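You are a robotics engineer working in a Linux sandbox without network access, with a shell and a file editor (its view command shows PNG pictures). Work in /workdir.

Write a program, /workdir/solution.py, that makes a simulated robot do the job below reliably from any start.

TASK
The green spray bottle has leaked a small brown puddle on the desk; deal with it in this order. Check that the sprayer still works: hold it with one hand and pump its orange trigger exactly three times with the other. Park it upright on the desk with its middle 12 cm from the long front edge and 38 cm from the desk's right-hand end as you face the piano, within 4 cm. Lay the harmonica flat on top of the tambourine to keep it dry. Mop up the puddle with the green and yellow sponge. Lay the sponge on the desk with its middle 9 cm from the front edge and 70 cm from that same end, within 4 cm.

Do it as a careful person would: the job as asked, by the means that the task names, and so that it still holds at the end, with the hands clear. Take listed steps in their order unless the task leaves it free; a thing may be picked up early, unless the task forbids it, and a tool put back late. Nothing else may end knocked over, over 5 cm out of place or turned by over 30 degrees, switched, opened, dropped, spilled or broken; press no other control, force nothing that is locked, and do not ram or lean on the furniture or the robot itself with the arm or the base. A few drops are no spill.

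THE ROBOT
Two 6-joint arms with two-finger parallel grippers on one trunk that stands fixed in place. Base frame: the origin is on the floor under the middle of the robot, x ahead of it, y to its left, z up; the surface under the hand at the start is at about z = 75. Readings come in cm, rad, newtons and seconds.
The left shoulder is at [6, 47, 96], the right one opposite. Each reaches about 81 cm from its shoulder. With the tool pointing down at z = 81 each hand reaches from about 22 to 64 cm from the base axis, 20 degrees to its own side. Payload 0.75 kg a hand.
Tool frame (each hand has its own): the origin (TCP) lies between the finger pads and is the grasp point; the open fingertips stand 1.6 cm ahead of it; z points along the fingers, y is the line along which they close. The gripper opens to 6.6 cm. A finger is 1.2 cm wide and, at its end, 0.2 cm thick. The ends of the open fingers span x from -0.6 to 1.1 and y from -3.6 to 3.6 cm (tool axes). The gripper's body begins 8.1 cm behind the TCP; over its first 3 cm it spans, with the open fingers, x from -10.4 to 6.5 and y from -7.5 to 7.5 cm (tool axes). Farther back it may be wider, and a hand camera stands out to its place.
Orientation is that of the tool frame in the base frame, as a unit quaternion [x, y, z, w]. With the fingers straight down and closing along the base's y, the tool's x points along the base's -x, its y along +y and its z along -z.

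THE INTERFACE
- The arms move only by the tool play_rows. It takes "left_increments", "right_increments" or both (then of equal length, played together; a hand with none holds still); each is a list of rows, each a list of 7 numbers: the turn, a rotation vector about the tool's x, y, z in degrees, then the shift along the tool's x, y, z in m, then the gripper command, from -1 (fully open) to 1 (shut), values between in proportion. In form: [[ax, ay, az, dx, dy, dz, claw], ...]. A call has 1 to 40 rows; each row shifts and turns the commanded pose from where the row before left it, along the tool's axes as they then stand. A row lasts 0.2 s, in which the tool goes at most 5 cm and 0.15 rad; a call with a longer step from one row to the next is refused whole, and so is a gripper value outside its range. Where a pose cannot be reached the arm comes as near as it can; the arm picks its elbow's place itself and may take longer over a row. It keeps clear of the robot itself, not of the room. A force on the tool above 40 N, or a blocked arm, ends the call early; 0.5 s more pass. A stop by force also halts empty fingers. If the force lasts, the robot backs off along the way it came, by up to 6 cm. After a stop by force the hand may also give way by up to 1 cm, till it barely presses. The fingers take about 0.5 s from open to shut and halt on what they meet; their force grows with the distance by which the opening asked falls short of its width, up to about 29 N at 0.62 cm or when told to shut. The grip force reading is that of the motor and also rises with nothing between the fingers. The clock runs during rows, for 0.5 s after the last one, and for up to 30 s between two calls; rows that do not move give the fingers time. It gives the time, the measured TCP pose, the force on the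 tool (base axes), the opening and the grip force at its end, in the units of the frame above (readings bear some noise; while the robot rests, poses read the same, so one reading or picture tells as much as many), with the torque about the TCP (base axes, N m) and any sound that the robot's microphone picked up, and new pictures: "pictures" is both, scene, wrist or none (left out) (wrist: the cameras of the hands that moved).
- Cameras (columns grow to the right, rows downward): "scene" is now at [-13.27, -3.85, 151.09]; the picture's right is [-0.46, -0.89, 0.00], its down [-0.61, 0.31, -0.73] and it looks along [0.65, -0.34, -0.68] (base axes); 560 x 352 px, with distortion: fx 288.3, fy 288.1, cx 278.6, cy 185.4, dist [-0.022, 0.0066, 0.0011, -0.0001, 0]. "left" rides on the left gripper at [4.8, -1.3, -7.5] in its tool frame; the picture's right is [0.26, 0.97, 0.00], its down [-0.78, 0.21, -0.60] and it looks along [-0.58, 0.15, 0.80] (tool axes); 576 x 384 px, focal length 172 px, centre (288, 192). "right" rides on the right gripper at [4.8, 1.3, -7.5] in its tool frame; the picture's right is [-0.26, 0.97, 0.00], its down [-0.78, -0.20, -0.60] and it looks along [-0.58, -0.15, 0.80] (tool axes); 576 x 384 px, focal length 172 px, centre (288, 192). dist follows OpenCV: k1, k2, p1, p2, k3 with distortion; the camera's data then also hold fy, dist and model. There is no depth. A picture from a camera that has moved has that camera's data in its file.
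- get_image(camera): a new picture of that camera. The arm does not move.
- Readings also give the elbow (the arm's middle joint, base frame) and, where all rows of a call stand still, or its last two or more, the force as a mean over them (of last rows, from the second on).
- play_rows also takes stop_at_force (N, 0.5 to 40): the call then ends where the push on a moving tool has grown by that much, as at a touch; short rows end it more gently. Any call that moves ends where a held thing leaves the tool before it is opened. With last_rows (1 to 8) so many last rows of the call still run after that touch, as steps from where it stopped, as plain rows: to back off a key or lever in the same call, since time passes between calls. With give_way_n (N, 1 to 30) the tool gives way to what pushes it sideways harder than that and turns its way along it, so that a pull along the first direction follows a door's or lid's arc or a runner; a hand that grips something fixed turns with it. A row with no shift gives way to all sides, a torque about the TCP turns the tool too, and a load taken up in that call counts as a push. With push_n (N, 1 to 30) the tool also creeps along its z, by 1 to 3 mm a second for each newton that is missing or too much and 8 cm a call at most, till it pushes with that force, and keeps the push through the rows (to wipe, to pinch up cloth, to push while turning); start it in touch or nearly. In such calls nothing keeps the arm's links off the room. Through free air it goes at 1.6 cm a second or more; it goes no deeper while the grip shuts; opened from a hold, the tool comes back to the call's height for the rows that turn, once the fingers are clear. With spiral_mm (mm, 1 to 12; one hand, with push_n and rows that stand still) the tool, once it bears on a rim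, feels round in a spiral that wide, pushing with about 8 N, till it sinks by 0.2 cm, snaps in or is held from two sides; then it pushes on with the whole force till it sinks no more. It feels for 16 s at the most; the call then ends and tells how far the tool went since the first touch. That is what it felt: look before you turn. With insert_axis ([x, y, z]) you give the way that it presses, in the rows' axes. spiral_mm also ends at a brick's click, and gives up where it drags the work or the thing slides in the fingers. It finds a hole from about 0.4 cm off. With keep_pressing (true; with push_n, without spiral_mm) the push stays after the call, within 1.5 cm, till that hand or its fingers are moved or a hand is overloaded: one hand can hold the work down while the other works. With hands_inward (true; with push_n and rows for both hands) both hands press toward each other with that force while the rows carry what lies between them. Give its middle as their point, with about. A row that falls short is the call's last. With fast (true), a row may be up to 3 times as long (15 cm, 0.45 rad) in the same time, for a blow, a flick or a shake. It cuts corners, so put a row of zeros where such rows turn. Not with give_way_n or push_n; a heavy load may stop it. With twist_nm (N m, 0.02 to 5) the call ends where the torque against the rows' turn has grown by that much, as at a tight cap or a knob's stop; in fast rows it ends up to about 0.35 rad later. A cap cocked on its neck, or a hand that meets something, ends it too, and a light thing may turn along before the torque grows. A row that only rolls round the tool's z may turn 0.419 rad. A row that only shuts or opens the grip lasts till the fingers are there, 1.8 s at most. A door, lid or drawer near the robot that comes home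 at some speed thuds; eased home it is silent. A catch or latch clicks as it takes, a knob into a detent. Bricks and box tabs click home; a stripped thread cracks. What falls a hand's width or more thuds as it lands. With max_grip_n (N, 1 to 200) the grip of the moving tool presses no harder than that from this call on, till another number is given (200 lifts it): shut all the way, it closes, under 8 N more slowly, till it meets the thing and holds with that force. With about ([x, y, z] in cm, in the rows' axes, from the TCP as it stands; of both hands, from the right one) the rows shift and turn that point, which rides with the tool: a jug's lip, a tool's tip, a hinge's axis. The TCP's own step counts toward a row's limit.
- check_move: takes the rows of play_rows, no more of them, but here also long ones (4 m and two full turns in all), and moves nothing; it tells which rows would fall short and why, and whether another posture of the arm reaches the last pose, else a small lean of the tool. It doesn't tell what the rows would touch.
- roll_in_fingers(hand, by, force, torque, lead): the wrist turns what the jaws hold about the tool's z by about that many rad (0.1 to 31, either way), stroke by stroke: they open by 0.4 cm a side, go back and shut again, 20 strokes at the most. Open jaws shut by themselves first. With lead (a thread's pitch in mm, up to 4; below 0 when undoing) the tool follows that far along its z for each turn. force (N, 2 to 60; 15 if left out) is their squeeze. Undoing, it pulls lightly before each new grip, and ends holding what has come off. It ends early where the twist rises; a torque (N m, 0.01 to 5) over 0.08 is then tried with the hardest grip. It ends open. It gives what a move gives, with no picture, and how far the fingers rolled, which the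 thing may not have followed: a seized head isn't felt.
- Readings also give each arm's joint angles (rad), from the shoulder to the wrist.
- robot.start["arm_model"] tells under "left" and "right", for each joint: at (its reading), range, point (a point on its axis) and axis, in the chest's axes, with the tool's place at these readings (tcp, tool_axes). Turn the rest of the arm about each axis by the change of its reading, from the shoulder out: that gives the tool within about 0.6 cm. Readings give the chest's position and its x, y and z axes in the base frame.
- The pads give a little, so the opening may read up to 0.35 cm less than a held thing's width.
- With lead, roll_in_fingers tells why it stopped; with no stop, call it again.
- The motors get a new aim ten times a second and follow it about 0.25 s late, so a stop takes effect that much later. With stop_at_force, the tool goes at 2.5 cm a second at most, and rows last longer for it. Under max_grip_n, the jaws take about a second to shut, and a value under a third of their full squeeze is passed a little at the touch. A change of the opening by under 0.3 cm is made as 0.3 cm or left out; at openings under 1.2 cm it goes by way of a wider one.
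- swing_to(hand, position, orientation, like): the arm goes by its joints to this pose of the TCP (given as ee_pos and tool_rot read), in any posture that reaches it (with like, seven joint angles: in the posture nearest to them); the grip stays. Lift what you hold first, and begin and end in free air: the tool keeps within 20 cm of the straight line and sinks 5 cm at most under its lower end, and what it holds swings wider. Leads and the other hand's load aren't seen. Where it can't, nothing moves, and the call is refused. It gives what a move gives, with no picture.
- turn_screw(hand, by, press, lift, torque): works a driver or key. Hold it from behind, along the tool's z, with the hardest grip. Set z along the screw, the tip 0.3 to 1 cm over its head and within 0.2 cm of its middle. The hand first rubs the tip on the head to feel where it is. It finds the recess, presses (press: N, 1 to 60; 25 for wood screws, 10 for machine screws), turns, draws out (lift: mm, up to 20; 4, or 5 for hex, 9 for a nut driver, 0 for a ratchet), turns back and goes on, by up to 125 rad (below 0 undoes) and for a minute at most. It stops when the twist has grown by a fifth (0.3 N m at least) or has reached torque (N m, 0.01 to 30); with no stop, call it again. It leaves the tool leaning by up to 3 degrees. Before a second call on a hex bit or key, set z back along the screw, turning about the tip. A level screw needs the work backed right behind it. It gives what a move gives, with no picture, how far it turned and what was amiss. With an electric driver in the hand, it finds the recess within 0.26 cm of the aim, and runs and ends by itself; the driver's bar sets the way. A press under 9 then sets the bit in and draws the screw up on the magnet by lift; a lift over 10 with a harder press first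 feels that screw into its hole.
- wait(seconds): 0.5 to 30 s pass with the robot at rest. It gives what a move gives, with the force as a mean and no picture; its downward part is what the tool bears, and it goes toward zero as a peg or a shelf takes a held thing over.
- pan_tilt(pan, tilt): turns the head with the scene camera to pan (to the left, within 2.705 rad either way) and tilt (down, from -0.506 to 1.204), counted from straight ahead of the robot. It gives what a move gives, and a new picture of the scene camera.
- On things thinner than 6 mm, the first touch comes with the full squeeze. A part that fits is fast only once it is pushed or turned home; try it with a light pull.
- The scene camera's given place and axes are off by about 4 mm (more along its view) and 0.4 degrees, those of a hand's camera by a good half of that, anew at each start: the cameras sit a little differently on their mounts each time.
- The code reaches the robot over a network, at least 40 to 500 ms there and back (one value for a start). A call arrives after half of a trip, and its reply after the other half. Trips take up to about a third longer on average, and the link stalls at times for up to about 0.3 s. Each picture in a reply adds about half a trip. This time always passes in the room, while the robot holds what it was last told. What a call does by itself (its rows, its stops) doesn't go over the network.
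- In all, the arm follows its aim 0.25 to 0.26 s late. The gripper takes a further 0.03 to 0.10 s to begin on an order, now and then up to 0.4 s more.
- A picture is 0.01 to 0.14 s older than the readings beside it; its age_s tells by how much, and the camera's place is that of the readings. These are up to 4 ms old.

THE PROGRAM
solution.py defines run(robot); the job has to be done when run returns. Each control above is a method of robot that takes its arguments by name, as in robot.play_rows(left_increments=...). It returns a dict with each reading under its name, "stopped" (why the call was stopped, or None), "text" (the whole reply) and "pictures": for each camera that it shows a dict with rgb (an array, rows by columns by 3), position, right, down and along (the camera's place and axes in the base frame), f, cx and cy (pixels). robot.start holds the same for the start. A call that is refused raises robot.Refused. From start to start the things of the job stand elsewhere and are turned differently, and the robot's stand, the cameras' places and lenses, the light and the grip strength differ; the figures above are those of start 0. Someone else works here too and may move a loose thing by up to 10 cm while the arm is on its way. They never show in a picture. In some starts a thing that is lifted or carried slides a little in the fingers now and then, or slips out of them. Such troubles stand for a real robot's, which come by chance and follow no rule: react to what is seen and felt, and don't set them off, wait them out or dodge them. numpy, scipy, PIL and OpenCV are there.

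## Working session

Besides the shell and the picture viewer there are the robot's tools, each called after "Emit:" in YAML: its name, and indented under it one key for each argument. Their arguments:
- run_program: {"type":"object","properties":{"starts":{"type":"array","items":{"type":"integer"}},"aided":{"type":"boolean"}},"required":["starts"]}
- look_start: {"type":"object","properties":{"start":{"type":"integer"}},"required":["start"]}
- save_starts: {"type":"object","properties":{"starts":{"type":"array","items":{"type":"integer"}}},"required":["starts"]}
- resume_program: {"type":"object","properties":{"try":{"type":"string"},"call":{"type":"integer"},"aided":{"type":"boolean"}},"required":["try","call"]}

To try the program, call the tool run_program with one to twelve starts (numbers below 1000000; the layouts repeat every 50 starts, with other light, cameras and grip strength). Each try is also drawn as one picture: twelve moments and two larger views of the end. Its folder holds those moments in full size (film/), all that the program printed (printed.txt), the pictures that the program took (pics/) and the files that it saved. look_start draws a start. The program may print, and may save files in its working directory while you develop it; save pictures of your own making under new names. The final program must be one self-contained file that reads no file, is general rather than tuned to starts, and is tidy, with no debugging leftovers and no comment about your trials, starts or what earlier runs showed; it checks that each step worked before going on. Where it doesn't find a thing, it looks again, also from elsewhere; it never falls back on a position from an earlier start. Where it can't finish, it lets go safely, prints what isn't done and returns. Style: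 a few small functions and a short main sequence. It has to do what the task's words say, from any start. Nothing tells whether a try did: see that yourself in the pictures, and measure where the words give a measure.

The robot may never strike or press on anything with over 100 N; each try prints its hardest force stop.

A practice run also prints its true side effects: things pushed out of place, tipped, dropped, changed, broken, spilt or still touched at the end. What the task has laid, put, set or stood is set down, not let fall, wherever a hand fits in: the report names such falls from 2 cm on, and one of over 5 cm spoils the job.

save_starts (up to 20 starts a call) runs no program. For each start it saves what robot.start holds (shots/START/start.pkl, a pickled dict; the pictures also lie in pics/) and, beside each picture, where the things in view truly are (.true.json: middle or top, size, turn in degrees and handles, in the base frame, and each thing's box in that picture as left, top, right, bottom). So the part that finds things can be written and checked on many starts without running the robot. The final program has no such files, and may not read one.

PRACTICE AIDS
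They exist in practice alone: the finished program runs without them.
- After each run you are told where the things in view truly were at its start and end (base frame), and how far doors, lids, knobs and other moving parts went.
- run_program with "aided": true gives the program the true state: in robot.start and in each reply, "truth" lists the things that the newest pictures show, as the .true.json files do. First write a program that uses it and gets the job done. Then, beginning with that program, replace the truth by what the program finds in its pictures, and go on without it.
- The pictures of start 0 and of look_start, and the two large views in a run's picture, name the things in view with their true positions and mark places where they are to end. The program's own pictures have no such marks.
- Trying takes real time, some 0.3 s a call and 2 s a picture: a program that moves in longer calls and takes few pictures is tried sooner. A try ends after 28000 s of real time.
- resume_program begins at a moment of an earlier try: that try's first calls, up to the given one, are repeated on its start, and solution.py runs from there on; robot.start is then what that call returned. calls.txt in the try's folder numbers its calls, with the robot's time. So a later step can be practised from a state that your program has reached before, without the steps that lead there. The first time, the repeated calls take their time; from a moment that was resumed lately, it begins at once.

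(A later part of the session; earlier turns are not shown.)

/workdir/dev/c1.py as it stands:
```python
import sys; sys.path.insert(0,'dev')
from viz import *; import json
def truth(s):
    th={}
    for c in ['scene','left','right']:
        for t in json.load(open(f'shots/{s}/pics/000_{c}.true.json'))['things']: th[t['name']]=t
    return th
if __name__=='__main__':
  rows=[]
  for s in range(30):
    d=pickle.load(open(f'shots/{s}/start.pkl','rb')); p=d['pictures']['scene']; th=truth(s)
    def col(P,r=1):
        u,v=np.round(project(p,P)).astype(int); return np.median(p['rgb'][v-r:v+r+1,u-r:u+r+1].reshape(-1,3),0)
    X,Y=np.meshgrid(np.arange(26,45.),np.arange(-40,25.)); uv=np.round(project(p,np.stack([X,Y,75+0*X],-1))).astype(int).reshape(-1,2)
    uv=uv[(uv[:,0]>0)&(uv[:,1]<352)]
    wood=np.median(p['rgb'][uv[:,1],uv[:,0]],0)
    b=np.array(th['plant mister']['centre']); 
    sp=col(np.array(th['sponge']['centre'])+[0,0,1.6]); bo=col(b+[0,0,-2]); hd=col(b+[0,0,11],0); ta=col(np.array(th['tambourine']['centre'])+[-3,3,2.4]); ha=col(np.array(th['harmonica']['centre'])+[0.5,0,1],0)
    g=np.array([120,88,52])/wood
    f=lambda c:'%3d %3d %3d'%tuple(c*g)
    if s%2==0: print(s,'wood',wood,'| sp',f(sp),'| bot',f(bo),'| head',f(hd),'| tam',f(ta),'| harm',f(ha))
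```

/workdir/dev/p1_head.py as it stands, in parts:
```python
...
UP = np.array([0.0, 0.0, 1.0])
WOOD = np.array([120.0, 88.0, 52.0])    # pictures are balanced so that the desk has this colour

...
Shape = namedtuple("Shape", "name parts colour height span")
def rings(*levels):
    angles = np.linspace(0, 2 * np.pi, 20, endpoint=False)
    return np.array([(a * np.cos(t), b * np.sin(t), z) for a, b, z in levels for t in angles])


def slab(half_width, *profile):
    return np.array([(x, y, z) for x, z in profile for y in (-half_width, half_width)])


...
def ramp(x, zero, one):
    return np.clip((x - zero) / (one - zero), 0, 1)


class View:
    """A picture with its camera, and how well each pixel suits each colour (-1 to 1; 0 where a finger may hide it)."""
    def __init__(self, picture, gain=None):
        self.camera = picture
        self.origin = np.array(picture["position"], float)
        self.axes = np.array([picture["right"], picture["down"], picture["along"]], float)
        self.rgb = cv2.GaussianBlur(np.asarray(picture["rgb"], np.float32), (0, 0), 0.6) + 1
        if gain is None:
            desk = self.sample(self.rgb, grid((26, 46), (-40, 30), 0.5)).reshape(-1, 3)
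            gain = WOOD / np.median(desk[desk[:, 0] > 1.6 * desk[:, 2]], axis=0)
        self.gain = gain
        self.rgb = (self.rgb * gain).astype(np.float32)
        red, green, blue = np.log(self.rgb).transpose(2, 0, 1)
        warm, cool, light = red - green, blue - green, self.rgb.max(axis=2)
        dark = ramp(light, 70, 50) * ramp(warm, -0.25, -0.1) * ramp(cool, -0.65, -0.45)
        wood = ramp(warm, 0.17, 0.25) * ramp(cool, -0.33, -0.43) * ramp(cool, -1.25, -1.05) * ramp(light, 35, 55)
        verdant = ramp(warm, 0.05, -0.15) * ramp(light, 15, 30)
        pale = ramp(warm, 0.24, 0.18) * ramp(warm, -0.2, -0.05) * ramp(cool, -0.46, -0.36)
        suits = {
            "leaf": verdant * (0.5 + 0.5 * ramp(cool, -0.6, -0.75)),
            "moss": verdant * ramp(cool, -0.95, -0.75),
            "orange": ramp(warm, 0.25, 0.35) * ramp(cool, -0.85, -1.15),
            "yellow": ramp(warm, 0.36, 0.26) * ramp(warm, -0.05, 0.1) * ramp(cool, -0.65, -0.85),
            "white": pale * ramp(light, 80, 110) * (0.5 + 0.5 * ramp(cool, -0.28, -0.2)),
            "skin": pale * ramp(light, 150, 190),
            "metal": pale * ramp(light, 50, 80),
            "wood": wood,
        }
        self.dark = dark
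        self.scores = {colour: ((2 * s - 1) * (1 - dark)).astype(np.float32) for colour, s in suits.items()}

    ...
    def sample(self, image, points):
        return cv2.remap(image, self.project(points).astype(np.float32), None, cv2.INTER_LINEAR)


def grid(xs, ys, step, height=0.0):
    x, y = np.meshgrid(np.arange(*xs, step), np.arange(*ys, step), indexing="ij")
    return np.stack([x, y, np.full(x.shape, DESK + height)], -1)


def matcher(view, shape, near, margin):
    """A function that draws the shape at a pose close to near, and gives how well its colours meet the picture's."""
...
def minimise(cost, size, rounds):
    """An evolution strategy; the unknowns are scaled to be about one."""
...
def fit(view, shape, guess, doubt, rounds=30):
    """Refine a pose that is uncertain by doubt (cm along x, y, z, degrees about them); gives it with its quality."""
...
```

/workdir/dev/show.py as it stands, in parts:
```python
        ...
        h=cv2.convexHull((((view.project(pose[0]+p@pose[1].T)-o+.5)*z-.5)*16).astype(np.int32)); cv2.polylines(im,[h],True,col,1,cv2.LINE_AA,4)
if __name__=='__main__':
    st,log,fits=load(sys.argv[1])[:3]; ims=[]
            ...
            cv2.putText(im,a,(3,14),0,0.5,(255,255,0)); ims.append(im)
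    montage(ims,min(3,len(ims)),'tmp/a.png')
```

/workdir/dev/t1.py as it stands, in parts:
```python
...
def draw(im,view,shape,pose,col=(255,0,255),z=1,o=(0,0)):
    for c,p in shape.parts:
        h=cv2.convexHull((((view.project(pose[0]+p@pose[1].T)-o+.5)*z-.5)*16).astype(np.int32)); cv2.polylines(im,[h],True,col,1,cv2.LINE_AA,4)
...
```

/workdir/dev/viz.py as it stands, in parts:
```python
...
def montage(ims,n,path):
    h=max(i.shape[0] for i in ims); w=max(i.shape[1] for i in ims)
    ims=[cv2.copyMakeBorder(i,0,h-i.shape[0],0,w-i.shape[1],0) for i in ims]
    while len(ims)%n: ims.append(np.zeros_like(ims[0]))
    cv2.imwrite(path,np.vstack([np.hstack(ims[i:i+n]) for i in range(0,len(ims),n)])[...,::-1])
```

Emit:
run_program:
  starts: [1,2,3,4,5,6,7,8,9,10,11,12]
  aided: true

```text
start 1: the program ran to its end; ended at 27 s after 9 calls; force stops 0; side effects: none; picture: runs/006_start1/film.png
truly, at the start (base frame, cm): plant mister middle [27.9, -2.2, 86.2], turned 8.0 degrees; plant mister trigger middle [24.8, -2.6, 93.0], turned to -0.0 degrees (shut 0.0, open 20.0); desk front strip top [36.5, 55.0, 75.0], turned -90.0 degrees; harmonica middle [46.6, -2.2, 76.0], turned 96.0 degrees; tambourine middle [60.5, -9.0, 77.4], turned -90.0 degrees; sponge middle [26.4, 19.8, 76.6]; wireless headphones middle [61.0, 17.0, 78.7], turned -90.0 degrees; water jug middle [58.0, -32.0, 82.2], turned 110.0 degrees
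truly, at the end (base frame, cm): plant mister middle [27.9, -2.2, 86.2], turned 8.0 degrees; plant mister trigger middle [24.8, -2.6, 93.0], turned to -0.0 degrees (shut 0.0, open 20.0); desk front strip top [36.5, 55.0, 75.0], turned -90.0 degrees; harmonica middle [46.6, -2.2, 76.0], turned 96.0 degrees; tambourine middle [60.5, -9.0, 77.4], turned -90.0 degrees; sponge middle [26.4, 19.8, 76.6]; lid middle [52.2, -55.8, 96.0], turned -90.0 degrees; water bottle middle [52.2, -55.8, 85.6], turned -90.0 degrees; water jug middle [58.0, -32.0, 82.2], turned 110.0 degrees; wireless headphones middle [61.0, 17.0, 78.7], turned -90.0 degrees
truly, parts that move: plant mister trigger turns from 0 (shut) to 20 (open) degrees: -0 at the start, -0 to -0 on the way, -0 at the end
[6 19s] register left [-0.02  0.17  0.25] [-1.62  1.41 -0.79] 0.86 lens [0. 0. 0.] 0.70
[7 19s] register right [ 0.2   0.03 -0.13] [ 1.43 -0.19 -3.1 ] 0.80 lens [0. 0. 0.] 0.70
[9 27s] register left [0.11 0.36 0.03] [-0.19 -0.14  0.11] 0.93 lens [-0.09 -0.06 -0.05] 0.90

start 2: the program ran to its end; ended at 27 s after 9 calls; force stops 0; side effects: none; picture: runs/006_start2/film.png
truly, at the start (base frame, cm): plant mister middle [22.5, -5.4, 86.2], turned -10.0 degrees; plant mister trigger middle [19.4, -4.9, 93.0], turned to -0.0 degrees (shut 0.0, open 20.0); desk front strip top [31.5, 55.0, 75.0], turned -90.0 degrees; harmonica middle [42.0, 5.0, 76.0], turned -90.0 degrees; tambourine middle [55.5, -9.7, 77.4], turned -87.0 degrees; sponge middle [31.6, 25.8, 76.6]; water jug middle [53.0, -32.0, 82.2], turned 110.0 degrees; wireless headphones middle [56.0, 17.0, 78.7], turned -90.0 degrees; yellow memory stick middle [60.5, 30.0, 75.4], turned -90.0 degrees
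truly, at the end (base frame, cm): plant mister middle [22.5, -5.4, 86.2], turned -10.0 degrees; plant mister trigger middle [19.4, -4.9, 93.0], turned to -0.0 degrees (shut 0.0, open 20.0); desk front strip top [31.5, 55.0, 75.0], turned -90.0 degrees; harmonica middle [42.0, 5.0, 76.0], turned -90.0 degrees; tambourine middle [55.5, -9.7, 77.4], turned -87.0 degrees; sponge middle [31.6, 25.8, 76.6]; water bottle middle [47.2, -55.8, 85.6], turned -90.0 degrees; water jug middle [53.0, -32.0, 82.2], turned 110.0 degrees; wireless headphones middle [56.0, 17.0, 78.7], turned -90.0 degrees
truly, parts that move: plant mister trigger turns from 0 (shut) to 20 (open) degrees: -0 at the start, -0 to -0 on the way, -0 at the end
[6 18s] register left [-0.57 -0.19 -0.47] [ 1.23 -2.73 -0.26] 0.86 lens [0. 0. 0.] 0.70
[7 18s] register right [-0.42 -0.34  0.31] [-4.61  2.79  5.2 ] 0.79 lens [ 0.01 -0.05  0.14] 0.89
[9 26s] register left [-0.26 -0.66  0.28] [ 0.23 -0.26  0.26] 0.92 lens [ 0.07 -0.17  0.06] 0.89

start 3: the program ran to its end; ended at 26 s after 9 calls; force stops 0; side effects: none; picture: runs/006_start3/film.png
truly, at the start (base frame, cm): plant mister middle [44.2, -8.6, 86.2], turned 115.0 degrees; plant mister trigger middle [45.5, -11.4, 93.0], turned to -0.0 degrees (shut 0.0, open 20.0); desk front strip top [36.5, 55.0, 75.0], turned -90.0 degrees; harmonica middle [47.7, 9.9, 76.0], turned -98.0 degrees; tambourine middle [62.4, -6.2, 77.4], turned 0.0 degrees; sponge middle [28.3, 13.6, 76.6]; water jug middle [58.0, -32.0, 82.2], turned 110.0 degrees; wireless headphones middle [61.0, 17.0, 78.7], turned -90.0 degrees
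truly, at the end (base frame, cm): plant mister middle [44.2, -8.6, 86.2], turned 115.0 degrees; plant mister trigger middle [45.5, -11.4, 93.0], turned to -0.0 degrees (shut 0.0, open 20.0); desk front strip top [36.5, 55.0, 75.0], turned -90.0 degrees; harmonica middle [47.7, 9.9, 76.0], turned -98.0 degrees; tambourine middle [62.4, -6.2, 77.4], turned 0.0 degrees; sponge middle [28.3, 13.6, 76.6]; lid middle [52.2, -55.8, 96.0], turned -90.0 degrees; water bottle middle [52.2, -55.8, 85.6], turned -90.0 degrees; water jug middle [58.0, -32.0, 82.2], turned 110.0 degrees; wireless headphones middle [61.0, 17.0, 78.7], turned -90.0 degrees
truly, parts that move: plant mister trigger turns from 0 (shut) to 20 (open) degrees: -0 at the start, -0 to -0 on the way, -0 at the end
[6 18s] register left [ 0.27 -0.3  -0.41] [-0.65  1.57  0.08] 0.90 lens [0. 0. 0.] 0.70
[7 18s] register right [ 0.38  0.93 -0.29] [-0.6   0.03  1.29] 0.83 lens [0. 0. 0.] 0.70
[9 26s] register left [ 0.2   0.63 -0.14] [-0.35 -0.41  0.38] 0.92 lens [-0.07 -0.15  0.11] 0.90

start 4: the program ran to its end; ended at 27 s after 9 calls; force stops 0; side effects: none; picture: runs/006_start4/film.png
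truly, at the start (base frame, cm): plant mister middle [31.1, -8.4, 86.2], turned 18.0 degrees; plant mister trigger middle [28.2, -9.3, 93.0], turned to -0.0 degrees (shut 0.0, open 20.0); desk front strip top [31.5, 55.0, 75.0], turned -90.0 degrees; harmonica middle [42.0, 5.0, 76.0], turned -90.0 degrees; tambourine middle [55.5, -9.1, 77.4], turned -90.0 degrees; sponge middle [30.8, 31.0, 76.6]; water jug middle [53.0, -32.0, 82.2], turned 110.0 degrees; wireless headphones middle [56.0, 17.0, 78.7], turned -90.0 degrees; pencil middle [70.5, -3.5, 75.4], turned -97.0 degrees; water bottle middle [47.2, -55.8, 85.6], turned -90.0 degrees; marker pen middle [77.5, -5.0, 75.9], turned -74.0 degrees
truly, at the end (base frame, cm): plant mister middle [31.1, -8.4, 86.2], turned 18.0 degrees; plant mister trigger middle [28.2, -9.3, 93.0], turned to -0.0 degrees (shut 0.0, open 20.0); desk front strip top [31.5, 55.0, 75.0], turned -90.0 degrees; harmonica middle [42.0, 5.0, 76.0], turned -90.0 degrees; tambourine middle [55.5, -9.1, 77.4], turned -90.0 degrees; sponge middle [30.8, 31.0, 76.6]; water bottle middle [47.2, -55.8, 85.6], turned -90.0 degrees; water jug middle [53.0, -32.0, 82.2], turned 110.0 degrees; wireless headphones middle [56.0, 17.0, 78.7], turned -90.0 degrees
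truly, parts that move: plant mister trigger turns from 0 (shut) to 20 (open) degrees: -0 at the start, -0 to -0 on the way, -0 at the end
[6 19s] register left [ 0.03 -0.55 -0.16] [-1.12  0.14  2.47] 0.89 lens [0. 0. 0.] 0.70
[7 19s] register right [ 0.12 -0.12  0.65] [0.11 2.63 2.49] 0.84 lens [ 0.07 -0.02 -0.15] 0.88
[9 27s] register left [-0.32  0.08  0.12] [-0.31 -0.    0.19] 0.93 lens [0. 0. 0.] 0.70

start 5: the program ran to its end; ended at 26 s after 9 calls; force stops 0; side effects: none; picture: runs/006_start5/film.png
truly, at the start (base frame, cm): plant mister middle [28.9, -13.7, 86.2], turned -22.0 degrees; plant mister trigger middle [26.1, -12.5, 93.0], turned to -0.0 degrees (shut 0.0, open 20.0); desk front strip top [31.5, 50.0, 75.0], turned -90.0 degrees; harmonica middle [42.0, 0.0, 76.0], turned -90.0 degrees; tambourine middle [55.5, -14.1, 77.4], turned -90.0 degrees; sponge middle [30.3, 25.3, 76.6]; wireless headphones middle [56.0, 12.0, 78.7], turned -90.0 degrees; water jug middle [53.0, -37.0, 82.2], turned 110.0 degrees; yellow memory stick middle [60.5, 25.0, 75.4], turned -90.0 degrees; lid middle [47.2, -60.8, 96.0], turned -90.0 degrees; blue memory stick middle [60.5, 29.0, 75.4], turned -90.0 degrees; water bottle middle [47.2, -60.8, 85.6], turned -90.0 degrees
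truly, at the end (base frame, cm): plant mister middle [28.9, -13.7, 86.2], turned -22.0 degrees; plant mister trigger middle [26.1, -12.5, 93.0], turned to -0.0 degrees (shut 0.0, open 20.0); desk front strip top [31.5, 50.0, 75.0], turned -90.0 degrees; harmonica middle [42.0, 0.0, 76.0], turned -90.0 degrees; tambourine middle [55.5, -14.1, 77.4], turned -90.0 degrees; sponge middle [30.3, 25.3, 76.6]; water jug middle [53.0, -37.0, 82.2], turned 110.0 degrees; water bottle middle [47.2, -60.8, 85.6], turned -90.0 degrees; wireless headphones middle [56.0, 12.0, 78.7], turned -90.0 degrees
truly, parts that move: plant mister trigger turns from 0 (shut) to 20 (open) degrees: -0 at the start, -0 to -0 on the way, -0 at the end
[6 18s] register left [0.57 0.53 0.04] [ 3.98 -0.66  0.22] 0.86 lens [ 0.06 -0.04 -0.07] 0.88
[7 18s] register right [-0.13  0.04 -0.24] [ 3.07 -2.31  1.35] 0.81 lens [-0.62 -0.06  0.21] 0.72
[9 26s] register left [-0.09 -0.45 -0.11] [ 0.16  0.14 -0.22] 0.92 lens [ 0.06 -0.04 -0.07] 0.88

start 6: the program ran to its end; ended at 28 s after 9 calls; force stops 0; side effects: none; picture: runs/006_start6/film.png
truly, at the start (base frame, cm): plant mister middle [43.7, -24.5, 86.2], turned -116.0 degrees; plant mister trigger middle [45.0, -21.8, 93.0], turned to -0.0 degrees (shut 0.0, open 20.0); desk front strip top [36.5, 50.0, 75.0], turned -90.0 degrees; harmonica middle [47.0, 0.0, 76.0], turned -90.0 degrees; tambourine middle [60.5, -14.1, 77.4], turned -90.0 degrees; sponge middle [43.2, 20.8, 76.6]; wireless headphones middle [61.0, 12.0, 78.7], turned -90.0 degrees; yellow memory stick middle [65.5, 25.0, 75.4], turned -90.0 degrees; water jug middle [58.0, -37.0, 82.2], turned 110.0 degrees; blue memory stick middle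 [65.5, 29.0, 75.4], turned -90.0 degrees
truly, at the end (base frame, cm): plant mister middle [43.7, -24.5, 86.2], turned -116.0 degrees; plant mister trigger middle [45.0, -21.8, 93.0], turned to -0.0 degrees (shut 0.0, open 20.0); desk front strip top [36.5, 50.0, 75.0], turned -90.0 degrees; harmonica middle [47.0, 0.0, 76.0], turned -90.0 degrees; tambourine middle [60.5, -14.1, 77.4], turned -90.0 degrees; sponge middle [43.2, 20.8, 76.6]; water jug middle [58.0, -37.0, 82.2], turned 110.0 degrees; water bottle middle [52.2, -60.8, 85.6], turned -90.0 degrees; wireless headphones middle [61.0, 12.0, 78.7], turned -90.0 degrees
truly, parts that move: plant mister trigger turns from 0 (shut) to 20 (open) degrees: -0 at the start, -0 to -0 on the way, -0 at the end
[6 20s] register left [ 0.86 -0.07  0.29] [ 0.81 -2.81  0.79] 0.89 lens [ 0.04 -0.15 -0.17] 0.78
[7 20s] register right [0.95 0.13 0.28] [ 0.72  1.8  -2.48] 0.80 lens [0. 0. 0.] 0.70
[9 28s] register left [-0.48 -0.89 -0.28] [ 0.16 -0.1  -0.16] 0.88 lens [-0.02 -0.   -0.21] 0.78

start 7: the program ran to its end; ended at 26 s after 9 calls; force stops 0; side effects: none; picture: runs/006_start7/film.png
truly, at the start (base frame, cm): plant mister middle [31.6, -15.5, 86.2], turned 120.0 degrees; plant mister trigger middle [33.2, -18.2, 93.0], turned to -0.0 degrees (shut 0.0, open 20.0); desk front strip top [31.5, 50.0, 75.0], turned -90.0 degrees; harmonica middle [42.0, 0.0, 76.0], turned -90.0 degrees; tambourine middle [55.5, -14.0, 77.4], turned -90.0 degrees; sponge middle [39.3, 14.0, 76.6]; water jug middle [53.0, -37.0, 82.2], turned 110.0 degrees; wireless headphones middle [56.0, 12.0, 78.7], turned -90.0 degrees; lid middle [47.2, -60.8, 96.0], turned -90.0 degrees; water bottle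 middle [47.2, -60.8, 85.6], turned -90.0 degrees; yellow memory stick middle [60.5, 25.0, 75.4], turned -90.0 degrees; blue memory stick middle [60.5, 29.0, 75.4], turned -90.0 degrees; pencil middle [70.5, -8.5, 75.4], turned -97.0 degrees; dust cloth middle [77.1, -45.1, 75.3], its own corners [[60.5, -28.2, 75.3], [60.3, -60.5, 75.3], [92.6, -61.4, 75.3], [92.8, -29.0, 75.3]], 100% lying open; b six piano key middle [76.8, 13.6, 83.8], turned to -0.0 degrees (shut 0.0, open 2.0); a six piano key middle [76.9, 16.1, 83.7], turned to -0.0 degrees (shut 0.0, open 2.0)
truly, at the end (base frame, cm): plant mister middle [31.6, -15.5, 86.2], turned 120.0 degrees; plant mister trigger middle [33.2, -18.2, 93.0], turned to -0.0 degrees (shut 0.0, open 20.0); desk front strip top [31.5, 50.0, 75.0], turned -90.0 degrees; harmonica middle [42.0, 0.0, 76.0], turned -90.0 degrees; tambourine middle [55.5, -14.0, 77.4], turned -90.0 degrees; sponge middle [39.3, 14.0, 76.6]; water jug middle [53.0, -37.0, 82.2], turned 110.0 degrees; wireless headphones middle [56.0, 12.0, 78.7], turned -90.0 degrees; water bottle middle [47.2, -60.8, 85.6], turned -90.0 degrees; yellow memory stick middle [60.5, 25.0, 75.4], turned -90.0 degrees
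truly, parts that move: plant mister trigger turns from 0 (shut) to 20 (open) degrees: -0 at the start, -0 to -0 on the way, -0 at the end; b six piano key turns from 0 (shut) to 2 (open) degrees: -0 at the start, -0 to -0 on the way, -0 at the end; a six piano key turns from 0 (shut) to 2 (open) degrees: -0 at the start, -0 to -0 on the way, -0 at the end; c seven piano key turns from 0 (shut) to 2 (open) degrees: -0 at the start, -0 to -0 on the way, -0 at the end
[6 19s] register left [-0.76  0.8   0.16] [ 1.3   1.6  -1.48] 0.87 lens [ 0.01  0.04 -0.19] 0.90
[7 19s] register right [-0.65 -0.18  0.05] [0.53 3.34 3.72] 0.80 lens [0. 0. 0.] 0.70
[9 26s] register left [ 0.05 -0.15 -0.01] [-0.18 -0.15 -0.09] 0.91 lens [ 0.01  0.04 -0.19] 0.90

start 8: the program ran to its end; ended at 29 s after 9 calls; force stops 0; side effects: none; picture: runs/006_start8/film.png
truly, at the start (base frame, cm): plant mister middle [26.4, -10.4, 86.2], turned -41.0 degrees; plant mister trigger middle [24.0, -8.3, 93.0], turned to -0.0 degrees (shut 0.0, open 20.0); desk front strip top [31.5, 55.0, 75.0], turned -90.0 degrees; harmonica middle [42.0, 5.0, 76.0], turned -90.0 degrees; tambourine middle [55.5, -9.1, 77.4], turned -90.0 degrees; sponge middle [25.3, 19.6, 76.6]; water jug middle [53.0, -32.0, 82.2], turned 110.0 degrees; wireless headphones middle [56.0, 17.0, 78.7], turned -90.0 degrees; pencil middle [70.5, -3.5, 75.4], turned -97.0 degrees; water bottle middle [47.2, -55.8, 85.6], turned -90.0 degrees
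truly, at the end (base frame, cm): plant mister middle [26.4, -10.4, 86.2], turned -41.0 degrees; plant mister trigger middle [24.0, -8.3, 93.0], turned to -0.0 degrees (shut 0.0, open 20.0); desk front strip top [31.5, 55.0, 75.0], turned -90.0 degrees; harmonica middle [42.0, 5.0, 76.0], turned -90.0 degrees; tambourine middle [55.5, -9.1, 77.4], turned -90.0 degrees; sponge middle [25.3, 19.6, 76.6]; lid middle [47.2, -55.8, 96.0], turned -90.0 degrees; water bottle middle [47.2, -55.8, 85.6], turned -90.0 degrees; water jug middle [53.0, -32.0, 82.2], turned 110.0 degrees; wireless headphones middle [56.0, 17.0, 78.7], turned -90.0 degrees
truly, parts that move: plant mister trigger turns from 0 (shut) to 20 (open) degrees: -0 at the start, -0 to -0 on the way, -0 at the end
[6 20s] register left [ 0.3   0.23 -0.8 ] [ 3.47  1.14 -1.65] 0.87 lens [ 0.59  0.15 -0.52] 0.81
[7 20s] register right [ 0.21  0.63 -0.47] [ 1.25  1.53 -6.18] 0.81 lens [-0.23 -0.19 -0.09] 0.79
[9 28s] register left [0.33 0.34 0.5 ] [-0.58  0.13  0.27] 0.93 lens [0.4  0.03 0.04] 0.91

start 9: the program ran to its end; ended at 28 s after 9 calls; force stops 0; side effects: none; picture: runs/006_start9/film.png
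truly, at the start (base frame, cm): plant mister middle [30.7, -11.6, 86.2], turned -96.0 degrees; plant mister trigger middle [31.0, -8.5, 93.0], turned to -0.0 degrees (shut 0.0, open 20.0); desk front strip top [36.5, 55.0, 75.0], turned -90.0 degrees; harmonica middle [47.0, 5.0, 76.0], turned -90.0 degrees; tambourine middle [60.5, -9.1, 77.4], turned -90.0 degrees; sponge middle [40.8, 22.3, 76.6]; wireless headphones middle [61.0, 17.0, 78.7], turned -90.0 degrees
truly, at the end (base frame, cm): plant mister middle [30.7, -11.6, 86.2], turned -96.0 degrees; plant mister trigger middle [31.0, -8.5, 93.0], turned to -0.0 degrees (shut 0.0, open 20.0); desk front strip top [36.5, 55.0, 75.0], turned -90.0 degrees; harmonica middle [47.0, 5.0, 76.0], turned -90.0 degrees; tambourine middle [60.5, -9.1, 77.4], turned -90.0 degrees; sponge middle [40.8, 22.3, 76.6]; lid middle [52.2, -55.8, 96.0], turned -90.0 degrees; water bottle middle [52.2, -55.8, 85.6], turned -90.0 degrees; water jug middle [58.0, -32.0, 82.2], turned 110.0 degrees; wireless headphones middle [61.0, 17.0, 78.7], turned -90.0 degrees
truly, parts that move: plant mister trigger turns from 0 (shut) to 20 (open) degrees: -0 at the start, -0 to -0 on the way, -0 at the end
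[6 18s] register left [0.4  0.41 0.1 ] [ 4.66 -0.23 -1.38] 0.88 lens [0. 0. 0.] 0.70
[7 18s] register right [ 0.31  0.79 -0.34] [ 5.34  0.27 -0.52] 0.86 lens [0. 0. 0.] 0.70
[9 27s] register left [ 0.13 -0.18 -0.29] [0.15 0.09 0.07] 0.91 lens [-0.3  0.1  0. ] 0.91

start 10: the program ran to its end; ended at 28 s after 9 calls; force stops 0; side effects: none; picture: runs/006_start10/film.png
truly, at the start (base frame, cm): plant mister middle [32.4, -16.8, 86.2], turned -67.0 degrees; plant mister trigger middle [31.2, -14.0, 93.0], turned to -0.0 degrees (shut 0.0, open 20.0); desk front strip top [31.5, 50.0, 75.0], turned -90.0 degrees; harmonica middle [42.0, 0.0, 76.0], turned -90.0 degrees; tambourine middle [55.5, -14.1, 77.4], turned -90.0 degrees; sponge middle [36.3, 27.9, 76.6]; wireless headphones middle [56.0, 12.0, 78.7], turned -90.0 degrees; water jug middle [53.0, -37.0, 82.2], turned 110.0 degrees; yellow memory stick middle [60.5, 25.0, 75.4], turned -90.0 degrees; blue memory stick middle [60.5, 29.0, 75.4], turned -90.0 degrees
truly, at the end (base frame, cm): plant mister middle [32.4, -16.8, 86.2], turned -67.0 degrees; plant mister trigger middle [31.2, -14.0, 93.0], turned to -0.0 degrees (shut 0.0, open 20.0); desk front strip top [31.5, 50.0, 75.0], turned -90.0 degrees; harmonica middle [42.0, 0.0, 76.0], turned -90.0 degrees; tambourine middle [55.5, -14.1, 77.4], turned -90.0 degrees; sponge middle [36.3, 27.9, 76.6]; water jug middle [53.0, -37.0, 82.2], turned 110.0 degrees; water bottle middle [47.2, -60.8, 85.6], turned -90.0 degrees; wireless headphones middle [56.0, 12.0, 78.7], turned -90.0 degrees; yellow memory stick middle [60.5, 25.0, 75.4], turned -90.0 degrees
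truly, parts that move: plant mister trigger turns from 0 (shut) to 20 (open) degrees: -0 at the start, -0 to -0 on the way, -0 at the end
[6 19s] register left [-0.35 -0.53 -0.66] [ 1.72  1.5  -0.34] 0.87 lens [-0.1   0.07  0.02] 0.91
[7 19s] register right [-0.56  0.37 -0.32] [-0.32  0.46 -0.18] 0.85 lens [ 0.13 -0.18  0.13] 0.91
[9 27s] register left [-0.53  0.45  0.06] [-0.3  -0.61  0.48] 0.94 lens [-0.1   0.07  0.02] 0.91

start 11: the program ran to its end; ended at 25 s after 9 calls; force stops 0; side effects: none; picture: runs/006_start11/film.png
truly, at the start (base frame, cm): plant mister middle [25.1, -10.7, 86.2], turned -166.0 degrees; desk front strip top [31.5, 50.0, 75.0], turned -90.0 degrees; harmonica middle [42.9, 3.6, 76.0], turned -79.0 degrees; tambourine middle [55.5, -14.1, 77.4], turned -90.0 degrees; sponge middle [24.9, 17.2, 76.6]; water jug middle [53.0, -37.0, 82.2], turned 110.0 degrees; wireless headphones middle [56.0, 12.0, 78.7], turned -90.0 degrees; yellow memory stick middle [60.5, 25.0, 75.4], turned -90.0 degrees; blue memory stick middle [60.5, 29.0, 75.4], turned -90.0 degrees; pencil middle [70.5, -8.5, 75.4], turned -97.0 degrees
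truly, at the end (base frame, cm): plant mister middle [25.1, -10.7, 86.2], turned -166.0 degrees; plant mister trigger middle [28.1, -9.9, 93.0], turned to -0.0 degrees (shut 0.0, open 20.0); desk front strip top [31.5, 50.0, 75.0], turned -90.0 degrees; harmonica middle [42.9, 3.6, 76.0], turned -79.0 degrees; tambourine middle [55.5, -14.1, 77.4], turned -90.0 degrees; sponge middle [24.9, 17.2, 76.6]; water jug middle [53.0, -37.0, 82.2], turned 110.0 degrees; water bottle middle [47.2, -60.8, 85.6], turned -90.0 degrees; wireless headphones middle [56.0, 12.0, 78.7], turned -90.0 degrees
truly, parts that move: plant mister trigger turns from 0 (shut) to 20 (open) degrees: -0 at the start, -0 to -0 on the way, -0 at the end
[6 17s] register left [ 0.28 -0.69 -0.53] [-2.5   2.08  0.31] 0.88 lens [-0.1   0.08  0.22] 0.82
[7 17s] register right [ 0.03 -0.35 -0.14] [-2.27 -1.93 -0.98] 0.78 lens [ 0.06 -0.23 -0.07] 0.92
[9 25s] register left [0.15 0.76 0.2 ] [ 0.07 -0.68  0.14] 0.94 lens [-0.1   0.08  0.22] 0.82

start 12: the program ran to its end; ended at 27 s after 9 calls; force stops 0; side effects: none; picture: runs/006_start12/film.png
truly, at the start (base frame, cm): plant mister middle [43.1, -19.7, 86.2], turned -56.0 degrees; plant mister trigger middle [41.4, -17.2, 93.0], turned to -0.0 degrees (shut 0.0, open 20.0); desk front strip top [36.5, 50.0, 75.0], turned -90.0 degrees; harmonica middle [47.8, 4.9, 76.0], turned 94.0 degrees; tambourine middle [60.5, -14.1, 77.4], turned -90.0 degrees; sponge middle [43.6, 17.0, 76.6]; wireless headphones middle [61.0, 12.0, 78.7], turned -90.0 degrees; water jug middle [58.0, -37.0, 82.2], turned 110.0 degrees; yellow memory stick middle [65.5, 25.0, 75.4], turned -90.0 degrees; blue memory stick middle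 [65.5, 29.0, 75.4], turned -90.0 degrees; lid middle [52.2, -60.8, 96.0], turned -90.0 degrees
truly, at the end (base frame, cm): plant mister middle [43.1, -19.7, 86.2], turned -56.0 degrees; plant mister trigger middle [41.4, -17.2, 93.0], turned to -0.0 degrees (shut 0.0, open 20.0); desk front strip top [36.5, 50.0, 75.0], turned -90.0 degrees; harmonica middle [47.8, 4.9, 76.0], turned 94.0 degrees; tambourine middle [60.5, -14.1, 77.4], turned -90.0 degrees; sponge middle [43.6, 17.0, 76.6]; water jug middle [58.0, -37.0, 82.2], turned 110.0 degrees; water bottle middle [52.2, -60.8, 85.6], turned -90.0 degrees; wireless headphones middle [61.0, 12.0, 78.7], turned -90.0 degrees
truly, parts that move: plant mister trigger turns from 0 (shut) to 20 (open) degrees: -0 at the start, -0 to -0 on the way, -0 at the end
[6 19s] register left [ 0.56  0.36 -0.28] [ 1.9   0.35 -1.55] 0.84 lens [0. 0. 0.] 0.70
[7 19s] register right [ 0.43  0.11 -0.27] [ 0.67 -0.17  2.3 ] 0.85 lens [0. 0. 0.] 0.70
[9 26s] register left [-0.15 -0.13  0.09] [-0.64 -0.59  0.3 ] 0.91 lens [0. 0. 0.] 0.70
```

```bash
cd /workdir; cat > dev/u1.py <<'EOF'
import sys,pickle,glob; sys.path.insert(0,'dev'); sys.path.insert(0,'.')
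from viz import *
from p1_head import *
def load(run,s): return pickle.load(open(f'runs/{int(run):03d}_start{s}/log.pkl','rb'))
if __name__=='__main__':
    ims=[]
    for s in range(1,13):
        st,log,_=load(6,s)[:3]; v=View(log[4][2]['pictures']['scene'])
        g=grid((14,72),(-76,40),0.22)[::-1,::-1]
        im=np.clip(v.sample(v.rgb,g)*1.25,0,255).astype(np.uint8); cv2.putText(im,str(s),(3,14),0,0.5,(255,255,0)); ims.append(im)
    montage(ims,3,'tmp/a.png')
EOF
python dev/u1.py
```

```text
(no output)
```

View /workdir/tmp/a.png

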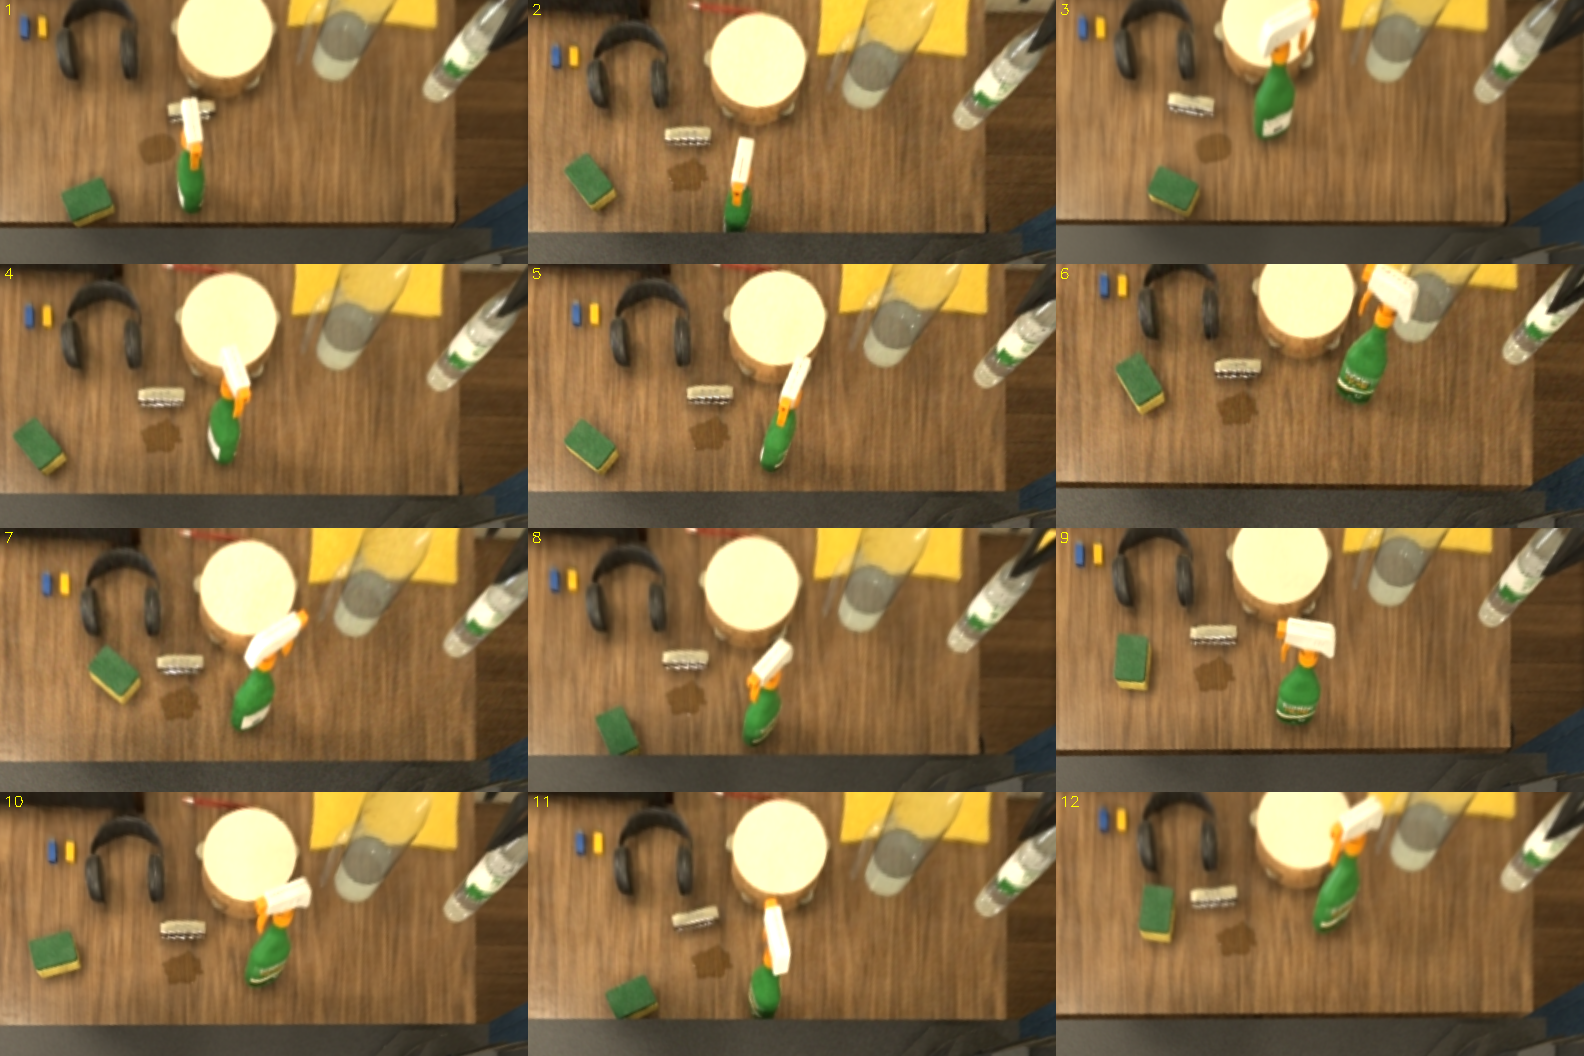

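```bash
cd /workdir; cat > dev/u2.py <<'EOF'
from u1 import *
st,log,fits=load(5,0)[:3]
g=View(st['pictures']['left']).gain; print(g)
ims=[]
for k in (24,31,37):
    p=log[k-1][2]['pictures']['left']; v=View(p,g)
    crop=lambda a: cv2.resize(a[100:260,200:380],None,fx=3,fy=3,interpolation=cv2.INTER_CUBIC)
    ims.append(np.clip(crop(v.rgb)*1.3,0,255).astype(np.uint8))
for k in (24,31,37):
    p=log[k-1][2]['pictures']['left']; v=View(p,g)
    ims.append(np.clip(crop(np.dstack([v.scores['orange'],v.scores['leaf'],v.scores['white']])*127+127),0,255).astype(np.uint8))
montage(ims,3,'tmp/a.png')
v=View(log[36][2]['pictures']['left'],g)
for y in range(150,240,12): print(y,[tuple(v.rgb[y,x].astype(int).tolist()) for x in (225,232,239,246,300,315)])
from c1 import truth
print([(s,*np.round(truth(s)['harmonica']['centre'][:2]).tolist(),truth(s)['harmonica']['yaw']) for s in range(30) if truth(s)['harmonica']['yaw']!=-90])
EOF
python dev/u2.py
```

```text
[1.09 1.1  1.11]
150 [(35, 25, 13), (208, 187, 136), (73, 47, 16), (212, 190, 135), (38, 61, 23), (55, 78, 39)]
162 [(31, 21, 11), (98, 60, 21), (103, 61, 20), (210, 187, 132), (38, 64, 24), (79, 97, 60)]
174 [(202, 182, 131), (197, 155, 111), (138, 91, 47), (217, 195, 140), (43, 70, 28), (105, 118, 82)]
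186 [(191, 157, 105), (197, 150, 102), (143, 109, 72), (215, 194, 139), (40, 60, 25), (54, 77, 41)]
198 [(186, 167, 115), (192, 138, 87), (122, 78, 40), (90, 66, 36), (185, 114, 48), (182, 121, 66)]
210 [(74, 33, 4), (136, 92, 52), (174, 117, 68), (71, 47, 25), (183, 111, 40), (244, 193, 138)]
222 [(164, 111, 63), (90, 74, 52), (95, 81, 57), (101, 86, 63), (68, 44, 20), (58, 35, 9)]
234 [(173, 151, 108), (208, 193, 158), (204, 189, 154), (195, 180, 146), (141, 131, 110), (203, 188, 157)]
[(1, 47.0, -2.0, 96.0), (3, 48.0, 10.0, -98.0), (11, 43.0, 4.0, -79.0), (12, 48.0, 5.0, 94.0), (16, 36.0, -13.0, 174.0), (18, 43.0, 3.0, 88.0), (24, 44.0, 7.0, 85.0), (25, 45.0, -12.0, 67.0), (26, 44.0, 5.0, -93.0), (28, 39.0, -12.0, 69.0), (29, 43.0, 6.0, -93.0)]
```

View /workdir/tmp/a.png

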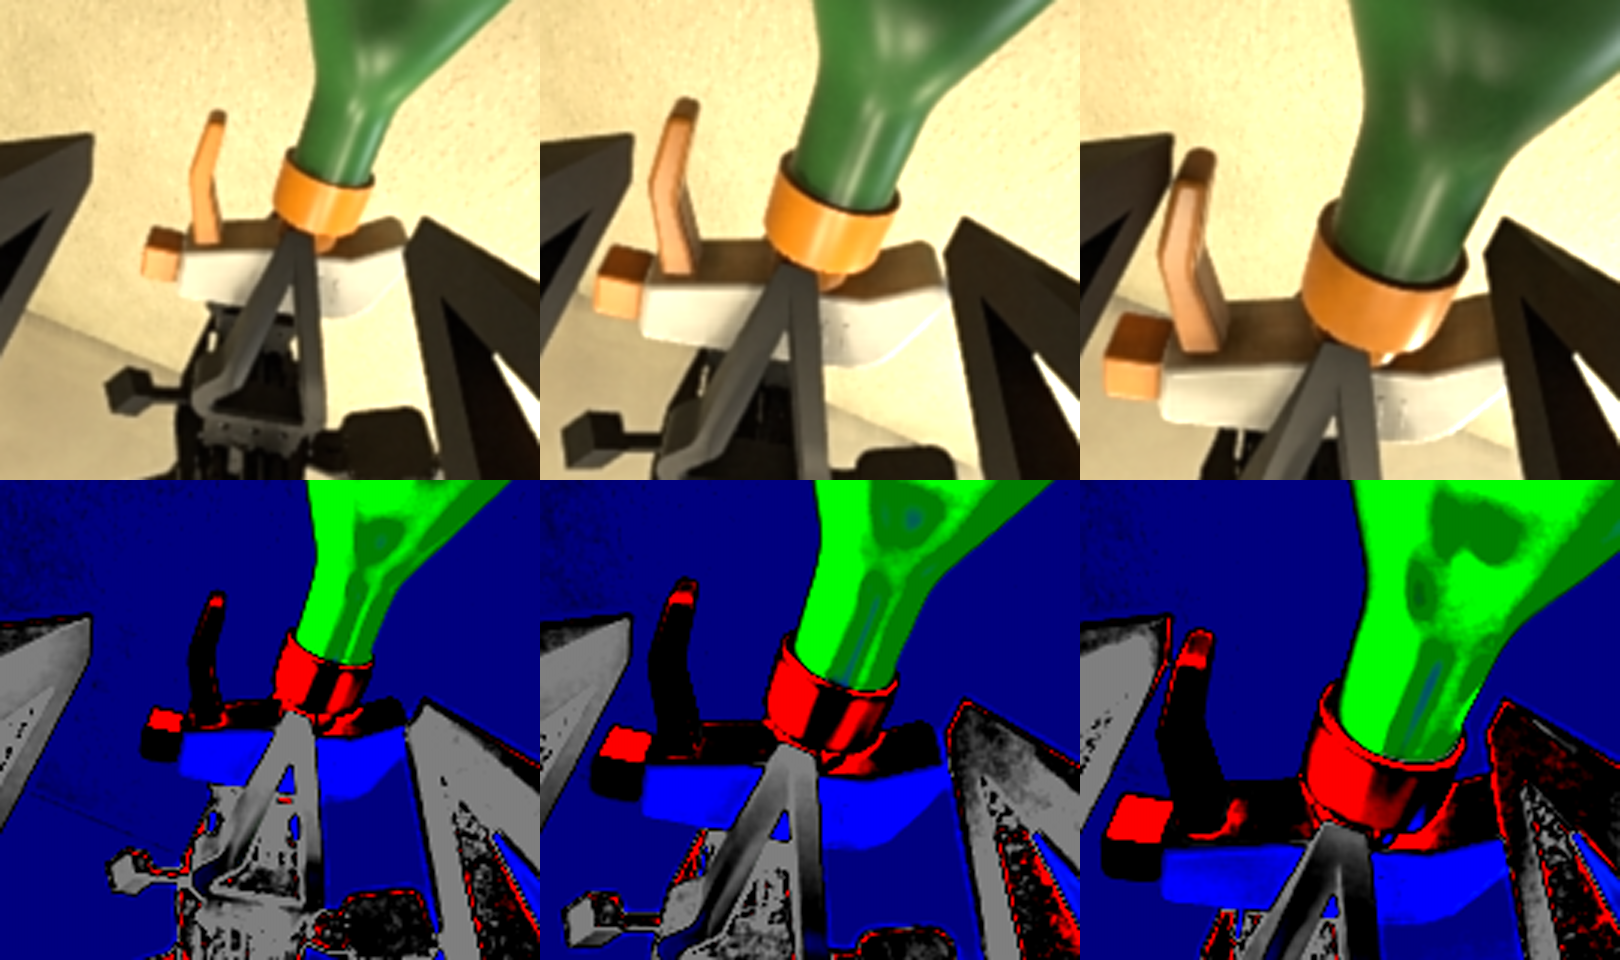

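```bash
cd /workdir; python - <<'EOF'
import re
s=open('dev/p1_head.py').read()
s=s.replace('''            "wood": wood,
''','''            "wood": wood,
            "green": ramp(warm, 0.0, -0.1),
            "warm": ramp(warm, 0.13, 0.23),
''')
open('dev/p1_head.py','w').write(s)
EOF
cat > dev/u3.py <<'EOF'
from u1 import *
from t1 import draw
from scipy.optimize import minimize
st,log,fits=load(5,0)[:3]
g=View(st['pictures']['left']).gain
F={f[0]+1:f for f in fits}
views=[]
for k in (24,31,35,37):
    v=View(log[k-1][2]['pictures']['left'],g); v.origin,v.axes=F[k][2],F[k][3]; views.append(v)
D0=dict(rn=1.33,rs=1.4,rc=1.63,zc=18.5,hw=.55,tf=4.3,tb=3.65,tz=15.4,kf=4.7,kb=3.85,kz=17.3,uf=4.3,ub=3.3,uz=20.2,n0=4.7,n1=6.1,nz0=20.2,nz1=22.,nw=.85,hz=20.3,hz2=19.9,hx=-1.5,bx=-3.3,bz=18.6)
def model(d):
    return Shape('s',[
    ("green", rings((d['rs'], d['rs'], 14.5), (d['rn'], d['rn'], 16.5))),
    ("warm", rings((d['rc'], d['rc'], 16.5), (d['rc'], d['rc'], d['zc']))),
    ("warm", slab(d['hw'], (d['ub'], d['uz']), (d['uf'], d['uz']), (d['kf'], d['kz']), (d['kb'], d['kz']))),
    ("warm", slab(d['hw'], (d['kb'], d['kz']), (d['kf'], d['kz']), (d['tf'], d['tz']), (d['tb'], d['tz']))),
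    ("warm", slab(d['nw'], (d['n0'], d['nz0']), (d['n1'], d['nz0']), (d['n1'], d['nz1']), (d['n0'], d['nz1']))),
    ("warm", slab(1.2, (d['n0'], d['hz']), (d['hx'], d['hz2']))),
    ("warm", slab(1.2, (d['bx'], d['bz']), (d['hx'], d['hz2']))),
    ],'',0,0)
def show(sh,poses):
    ims=[]
    for v,p in zip(views,poses):
        z=3;o=np.array([200,100.])
        im=cv2.warpAffine(np.clip(v.rgb*1.2,0,255).astype(np.uint8),np.column_stack([np.eye(2)*z,(-o+.5)*z-.5]),(540,480),flags=cv2.INTER_CUBIC)
        draw(im,v,sh,p,z=z,o=o); ims.append(im)
    montage(ims,2,'tmp/a.png')
if __name__=='__main__':
    d=dict(D0); keys=[k for k in d if k not in('rc',)]
    poses=[F[24][5][0]]*4
    for it in range(4):
        poses=[fit(v,model(d),p,(.5,.5,.5,3,3,3),30)[0] for v,p in zip(views,poses)]
        for p in poses: print(p[0]+p[1]@[1.5,0,16],Rotation.from_matrix(p[1]).as_euler('ZYX',degrees=True))
        def cost(x):
            sh=model({**d,**{k:d[k]+0.12*a for k,a in zip(keys,x)}})
            return -sum(matcher(v,sh,p,0.5)(p)[0]/a for v,p,a in zip(views,poses,areas))+0.0005*x@x
        areas=[matcher(v,model(d),p,0.5)(p)[1] for v,p in zip(views,poses)]
        x=minimise(cost,len(keys),14); d.update({k:round(d[k]+0.12*a,2) for k,a in zip(keys,x)}); print(cost(x*0)/4,{k:float(v) for k,v in d.items()})
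    show(model(d),poses)
EOF
time python dev/u3.py
```

```text
[ 34.05 -11.24  94.81] [-107.1    -4.05   -1.59]
[ 34.05 -11.23  94.76] [-109.08   -3.34   -2.06]
[ 33.94 -11.26  94.68] [-107.98   -5.28   -3.54]
[ 33.9  -11.23  94.57] [-107.96   -6.04   -3.48]
-0.7601609529602877 {'rn': 1.37, 'rs': 1.35, 'rc': 1.63, 'zc': 18.45, 'hw': 0.49, 'tf': 4.22, 'tb': 3.72, 'tz': 15.53, 'kf': 4.74, 'kb': 3.91, 'kz': 17.23, 'uf': 4.33, 'ub': 3.54, 'uz': 20.15, 'n0': 4.77, 'n1': 6.13, 'nz0': 20.57, 'nz1': 22.01, 'nw': 0.76, 'hz': 20.09, 'hz2': 19.66, 'hx': -1.44, 'bx': -3.59, 'bz': 18.6}
[ 33.89 -11.2   94.75] [-108.26   -4.55   -1.89]
[ 33.99 -11.2   94.73] [-109.28   -3.96   -2.03]
[ 33.73 -11.2   94.46] [-107.66   -6.04   -4.08]
[ 32.25 -11.16  92.84] [-103.45  -13.05   -8.53]
-0.7262447413974382 {'rn': 1.41, 'rs': 1.31, 'rc': 1.63, 'zc': 18.55, 'hw': 0.44, 'tf': 4.21, 'tb': 3.72, 'tz': 15.55, 'kf': 4.78, 'kb': 3.89, 'kz': 17.28, 'uf': 4.32, 'ub': 3.55, 'uz': 20.04, 'n0': 4.75, 'n1': 6.14, 'nz0': 20.69, 'nz1': 22.01, 'nw': 0.8, 'hz': 20.03, 'hz2': 19.63, 'hx': -1.49, 'bx': -3.59, 'bz': 18.73}
[ 33.89 -11.19  94.74] [-109.33   -4.17   -2.42]
[ 34.05 -11.19  94.76] [-109.72   -3.28   -1.89]
[ 33.67 -11.19  94.38] [-107.46   -6.07   -4.27]
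[ 29.95 -10.98  90.79] [-90.75 -22.29 -19.36]
-0.6916340863481834 {'rn': 1.41, 'rs': 1.37, 'rc': 1.63, 'zc': 18.58, 'hw': 0.34, 'tf': 4.21, 'tb': 3.74, 'tz': 15.56, 'kf': 4.78, 'kb': 3.91, 'kz': 17.33, 'uf': 4.37, 'ub': 3.51, 'uz': 20.12, 'n0': 4.76, 'n1': 6.1, 'nz0': 20.71, 'nz1': 22.01, 'nw': 0.82, 'hz': 20.05, 'hz2': 19.65, 'hx': -1.37, 'bx': -3.62, 'bz': 18.8}
[ 33.93 -11.2   94.75] [-108.47   -4.15   -1.84]
[ 34.04 -11.2   94.72] [-109.39   -3.09   -1.68]
[ 33.72 -11.19  94.42] [-107.89   -5.59   -3.89]
[ 29.66 -10.99  90.45] [-91.4  -23.28 -22.05]
-0.6962990668695951 {'rn': 1.42, 'rs': 1.36, 'rc': 1.63, 'zc': 18.65, 'hw': 0.29, 'tf': 4.21, 'tb': 3.72, 'tz': 15.51, 'kf': 4.79, 'kb': 3.93, 'kz': 17.38, 'uf': 4.41, 'ub': 3.53, 'uz': 20.08, 'n0': 4.74, 'n1': 6.08, 'nz0': 20.72, 'nz1': 22.0, 'nw': 0.82, 'hz': 20.06, 'hz2': 19.64, 'hx': -1.36, 'bx': -3.58, 'bz': 18.82}
real	0m14.315s
user	0m14.026s
sys	0m0.150s
```

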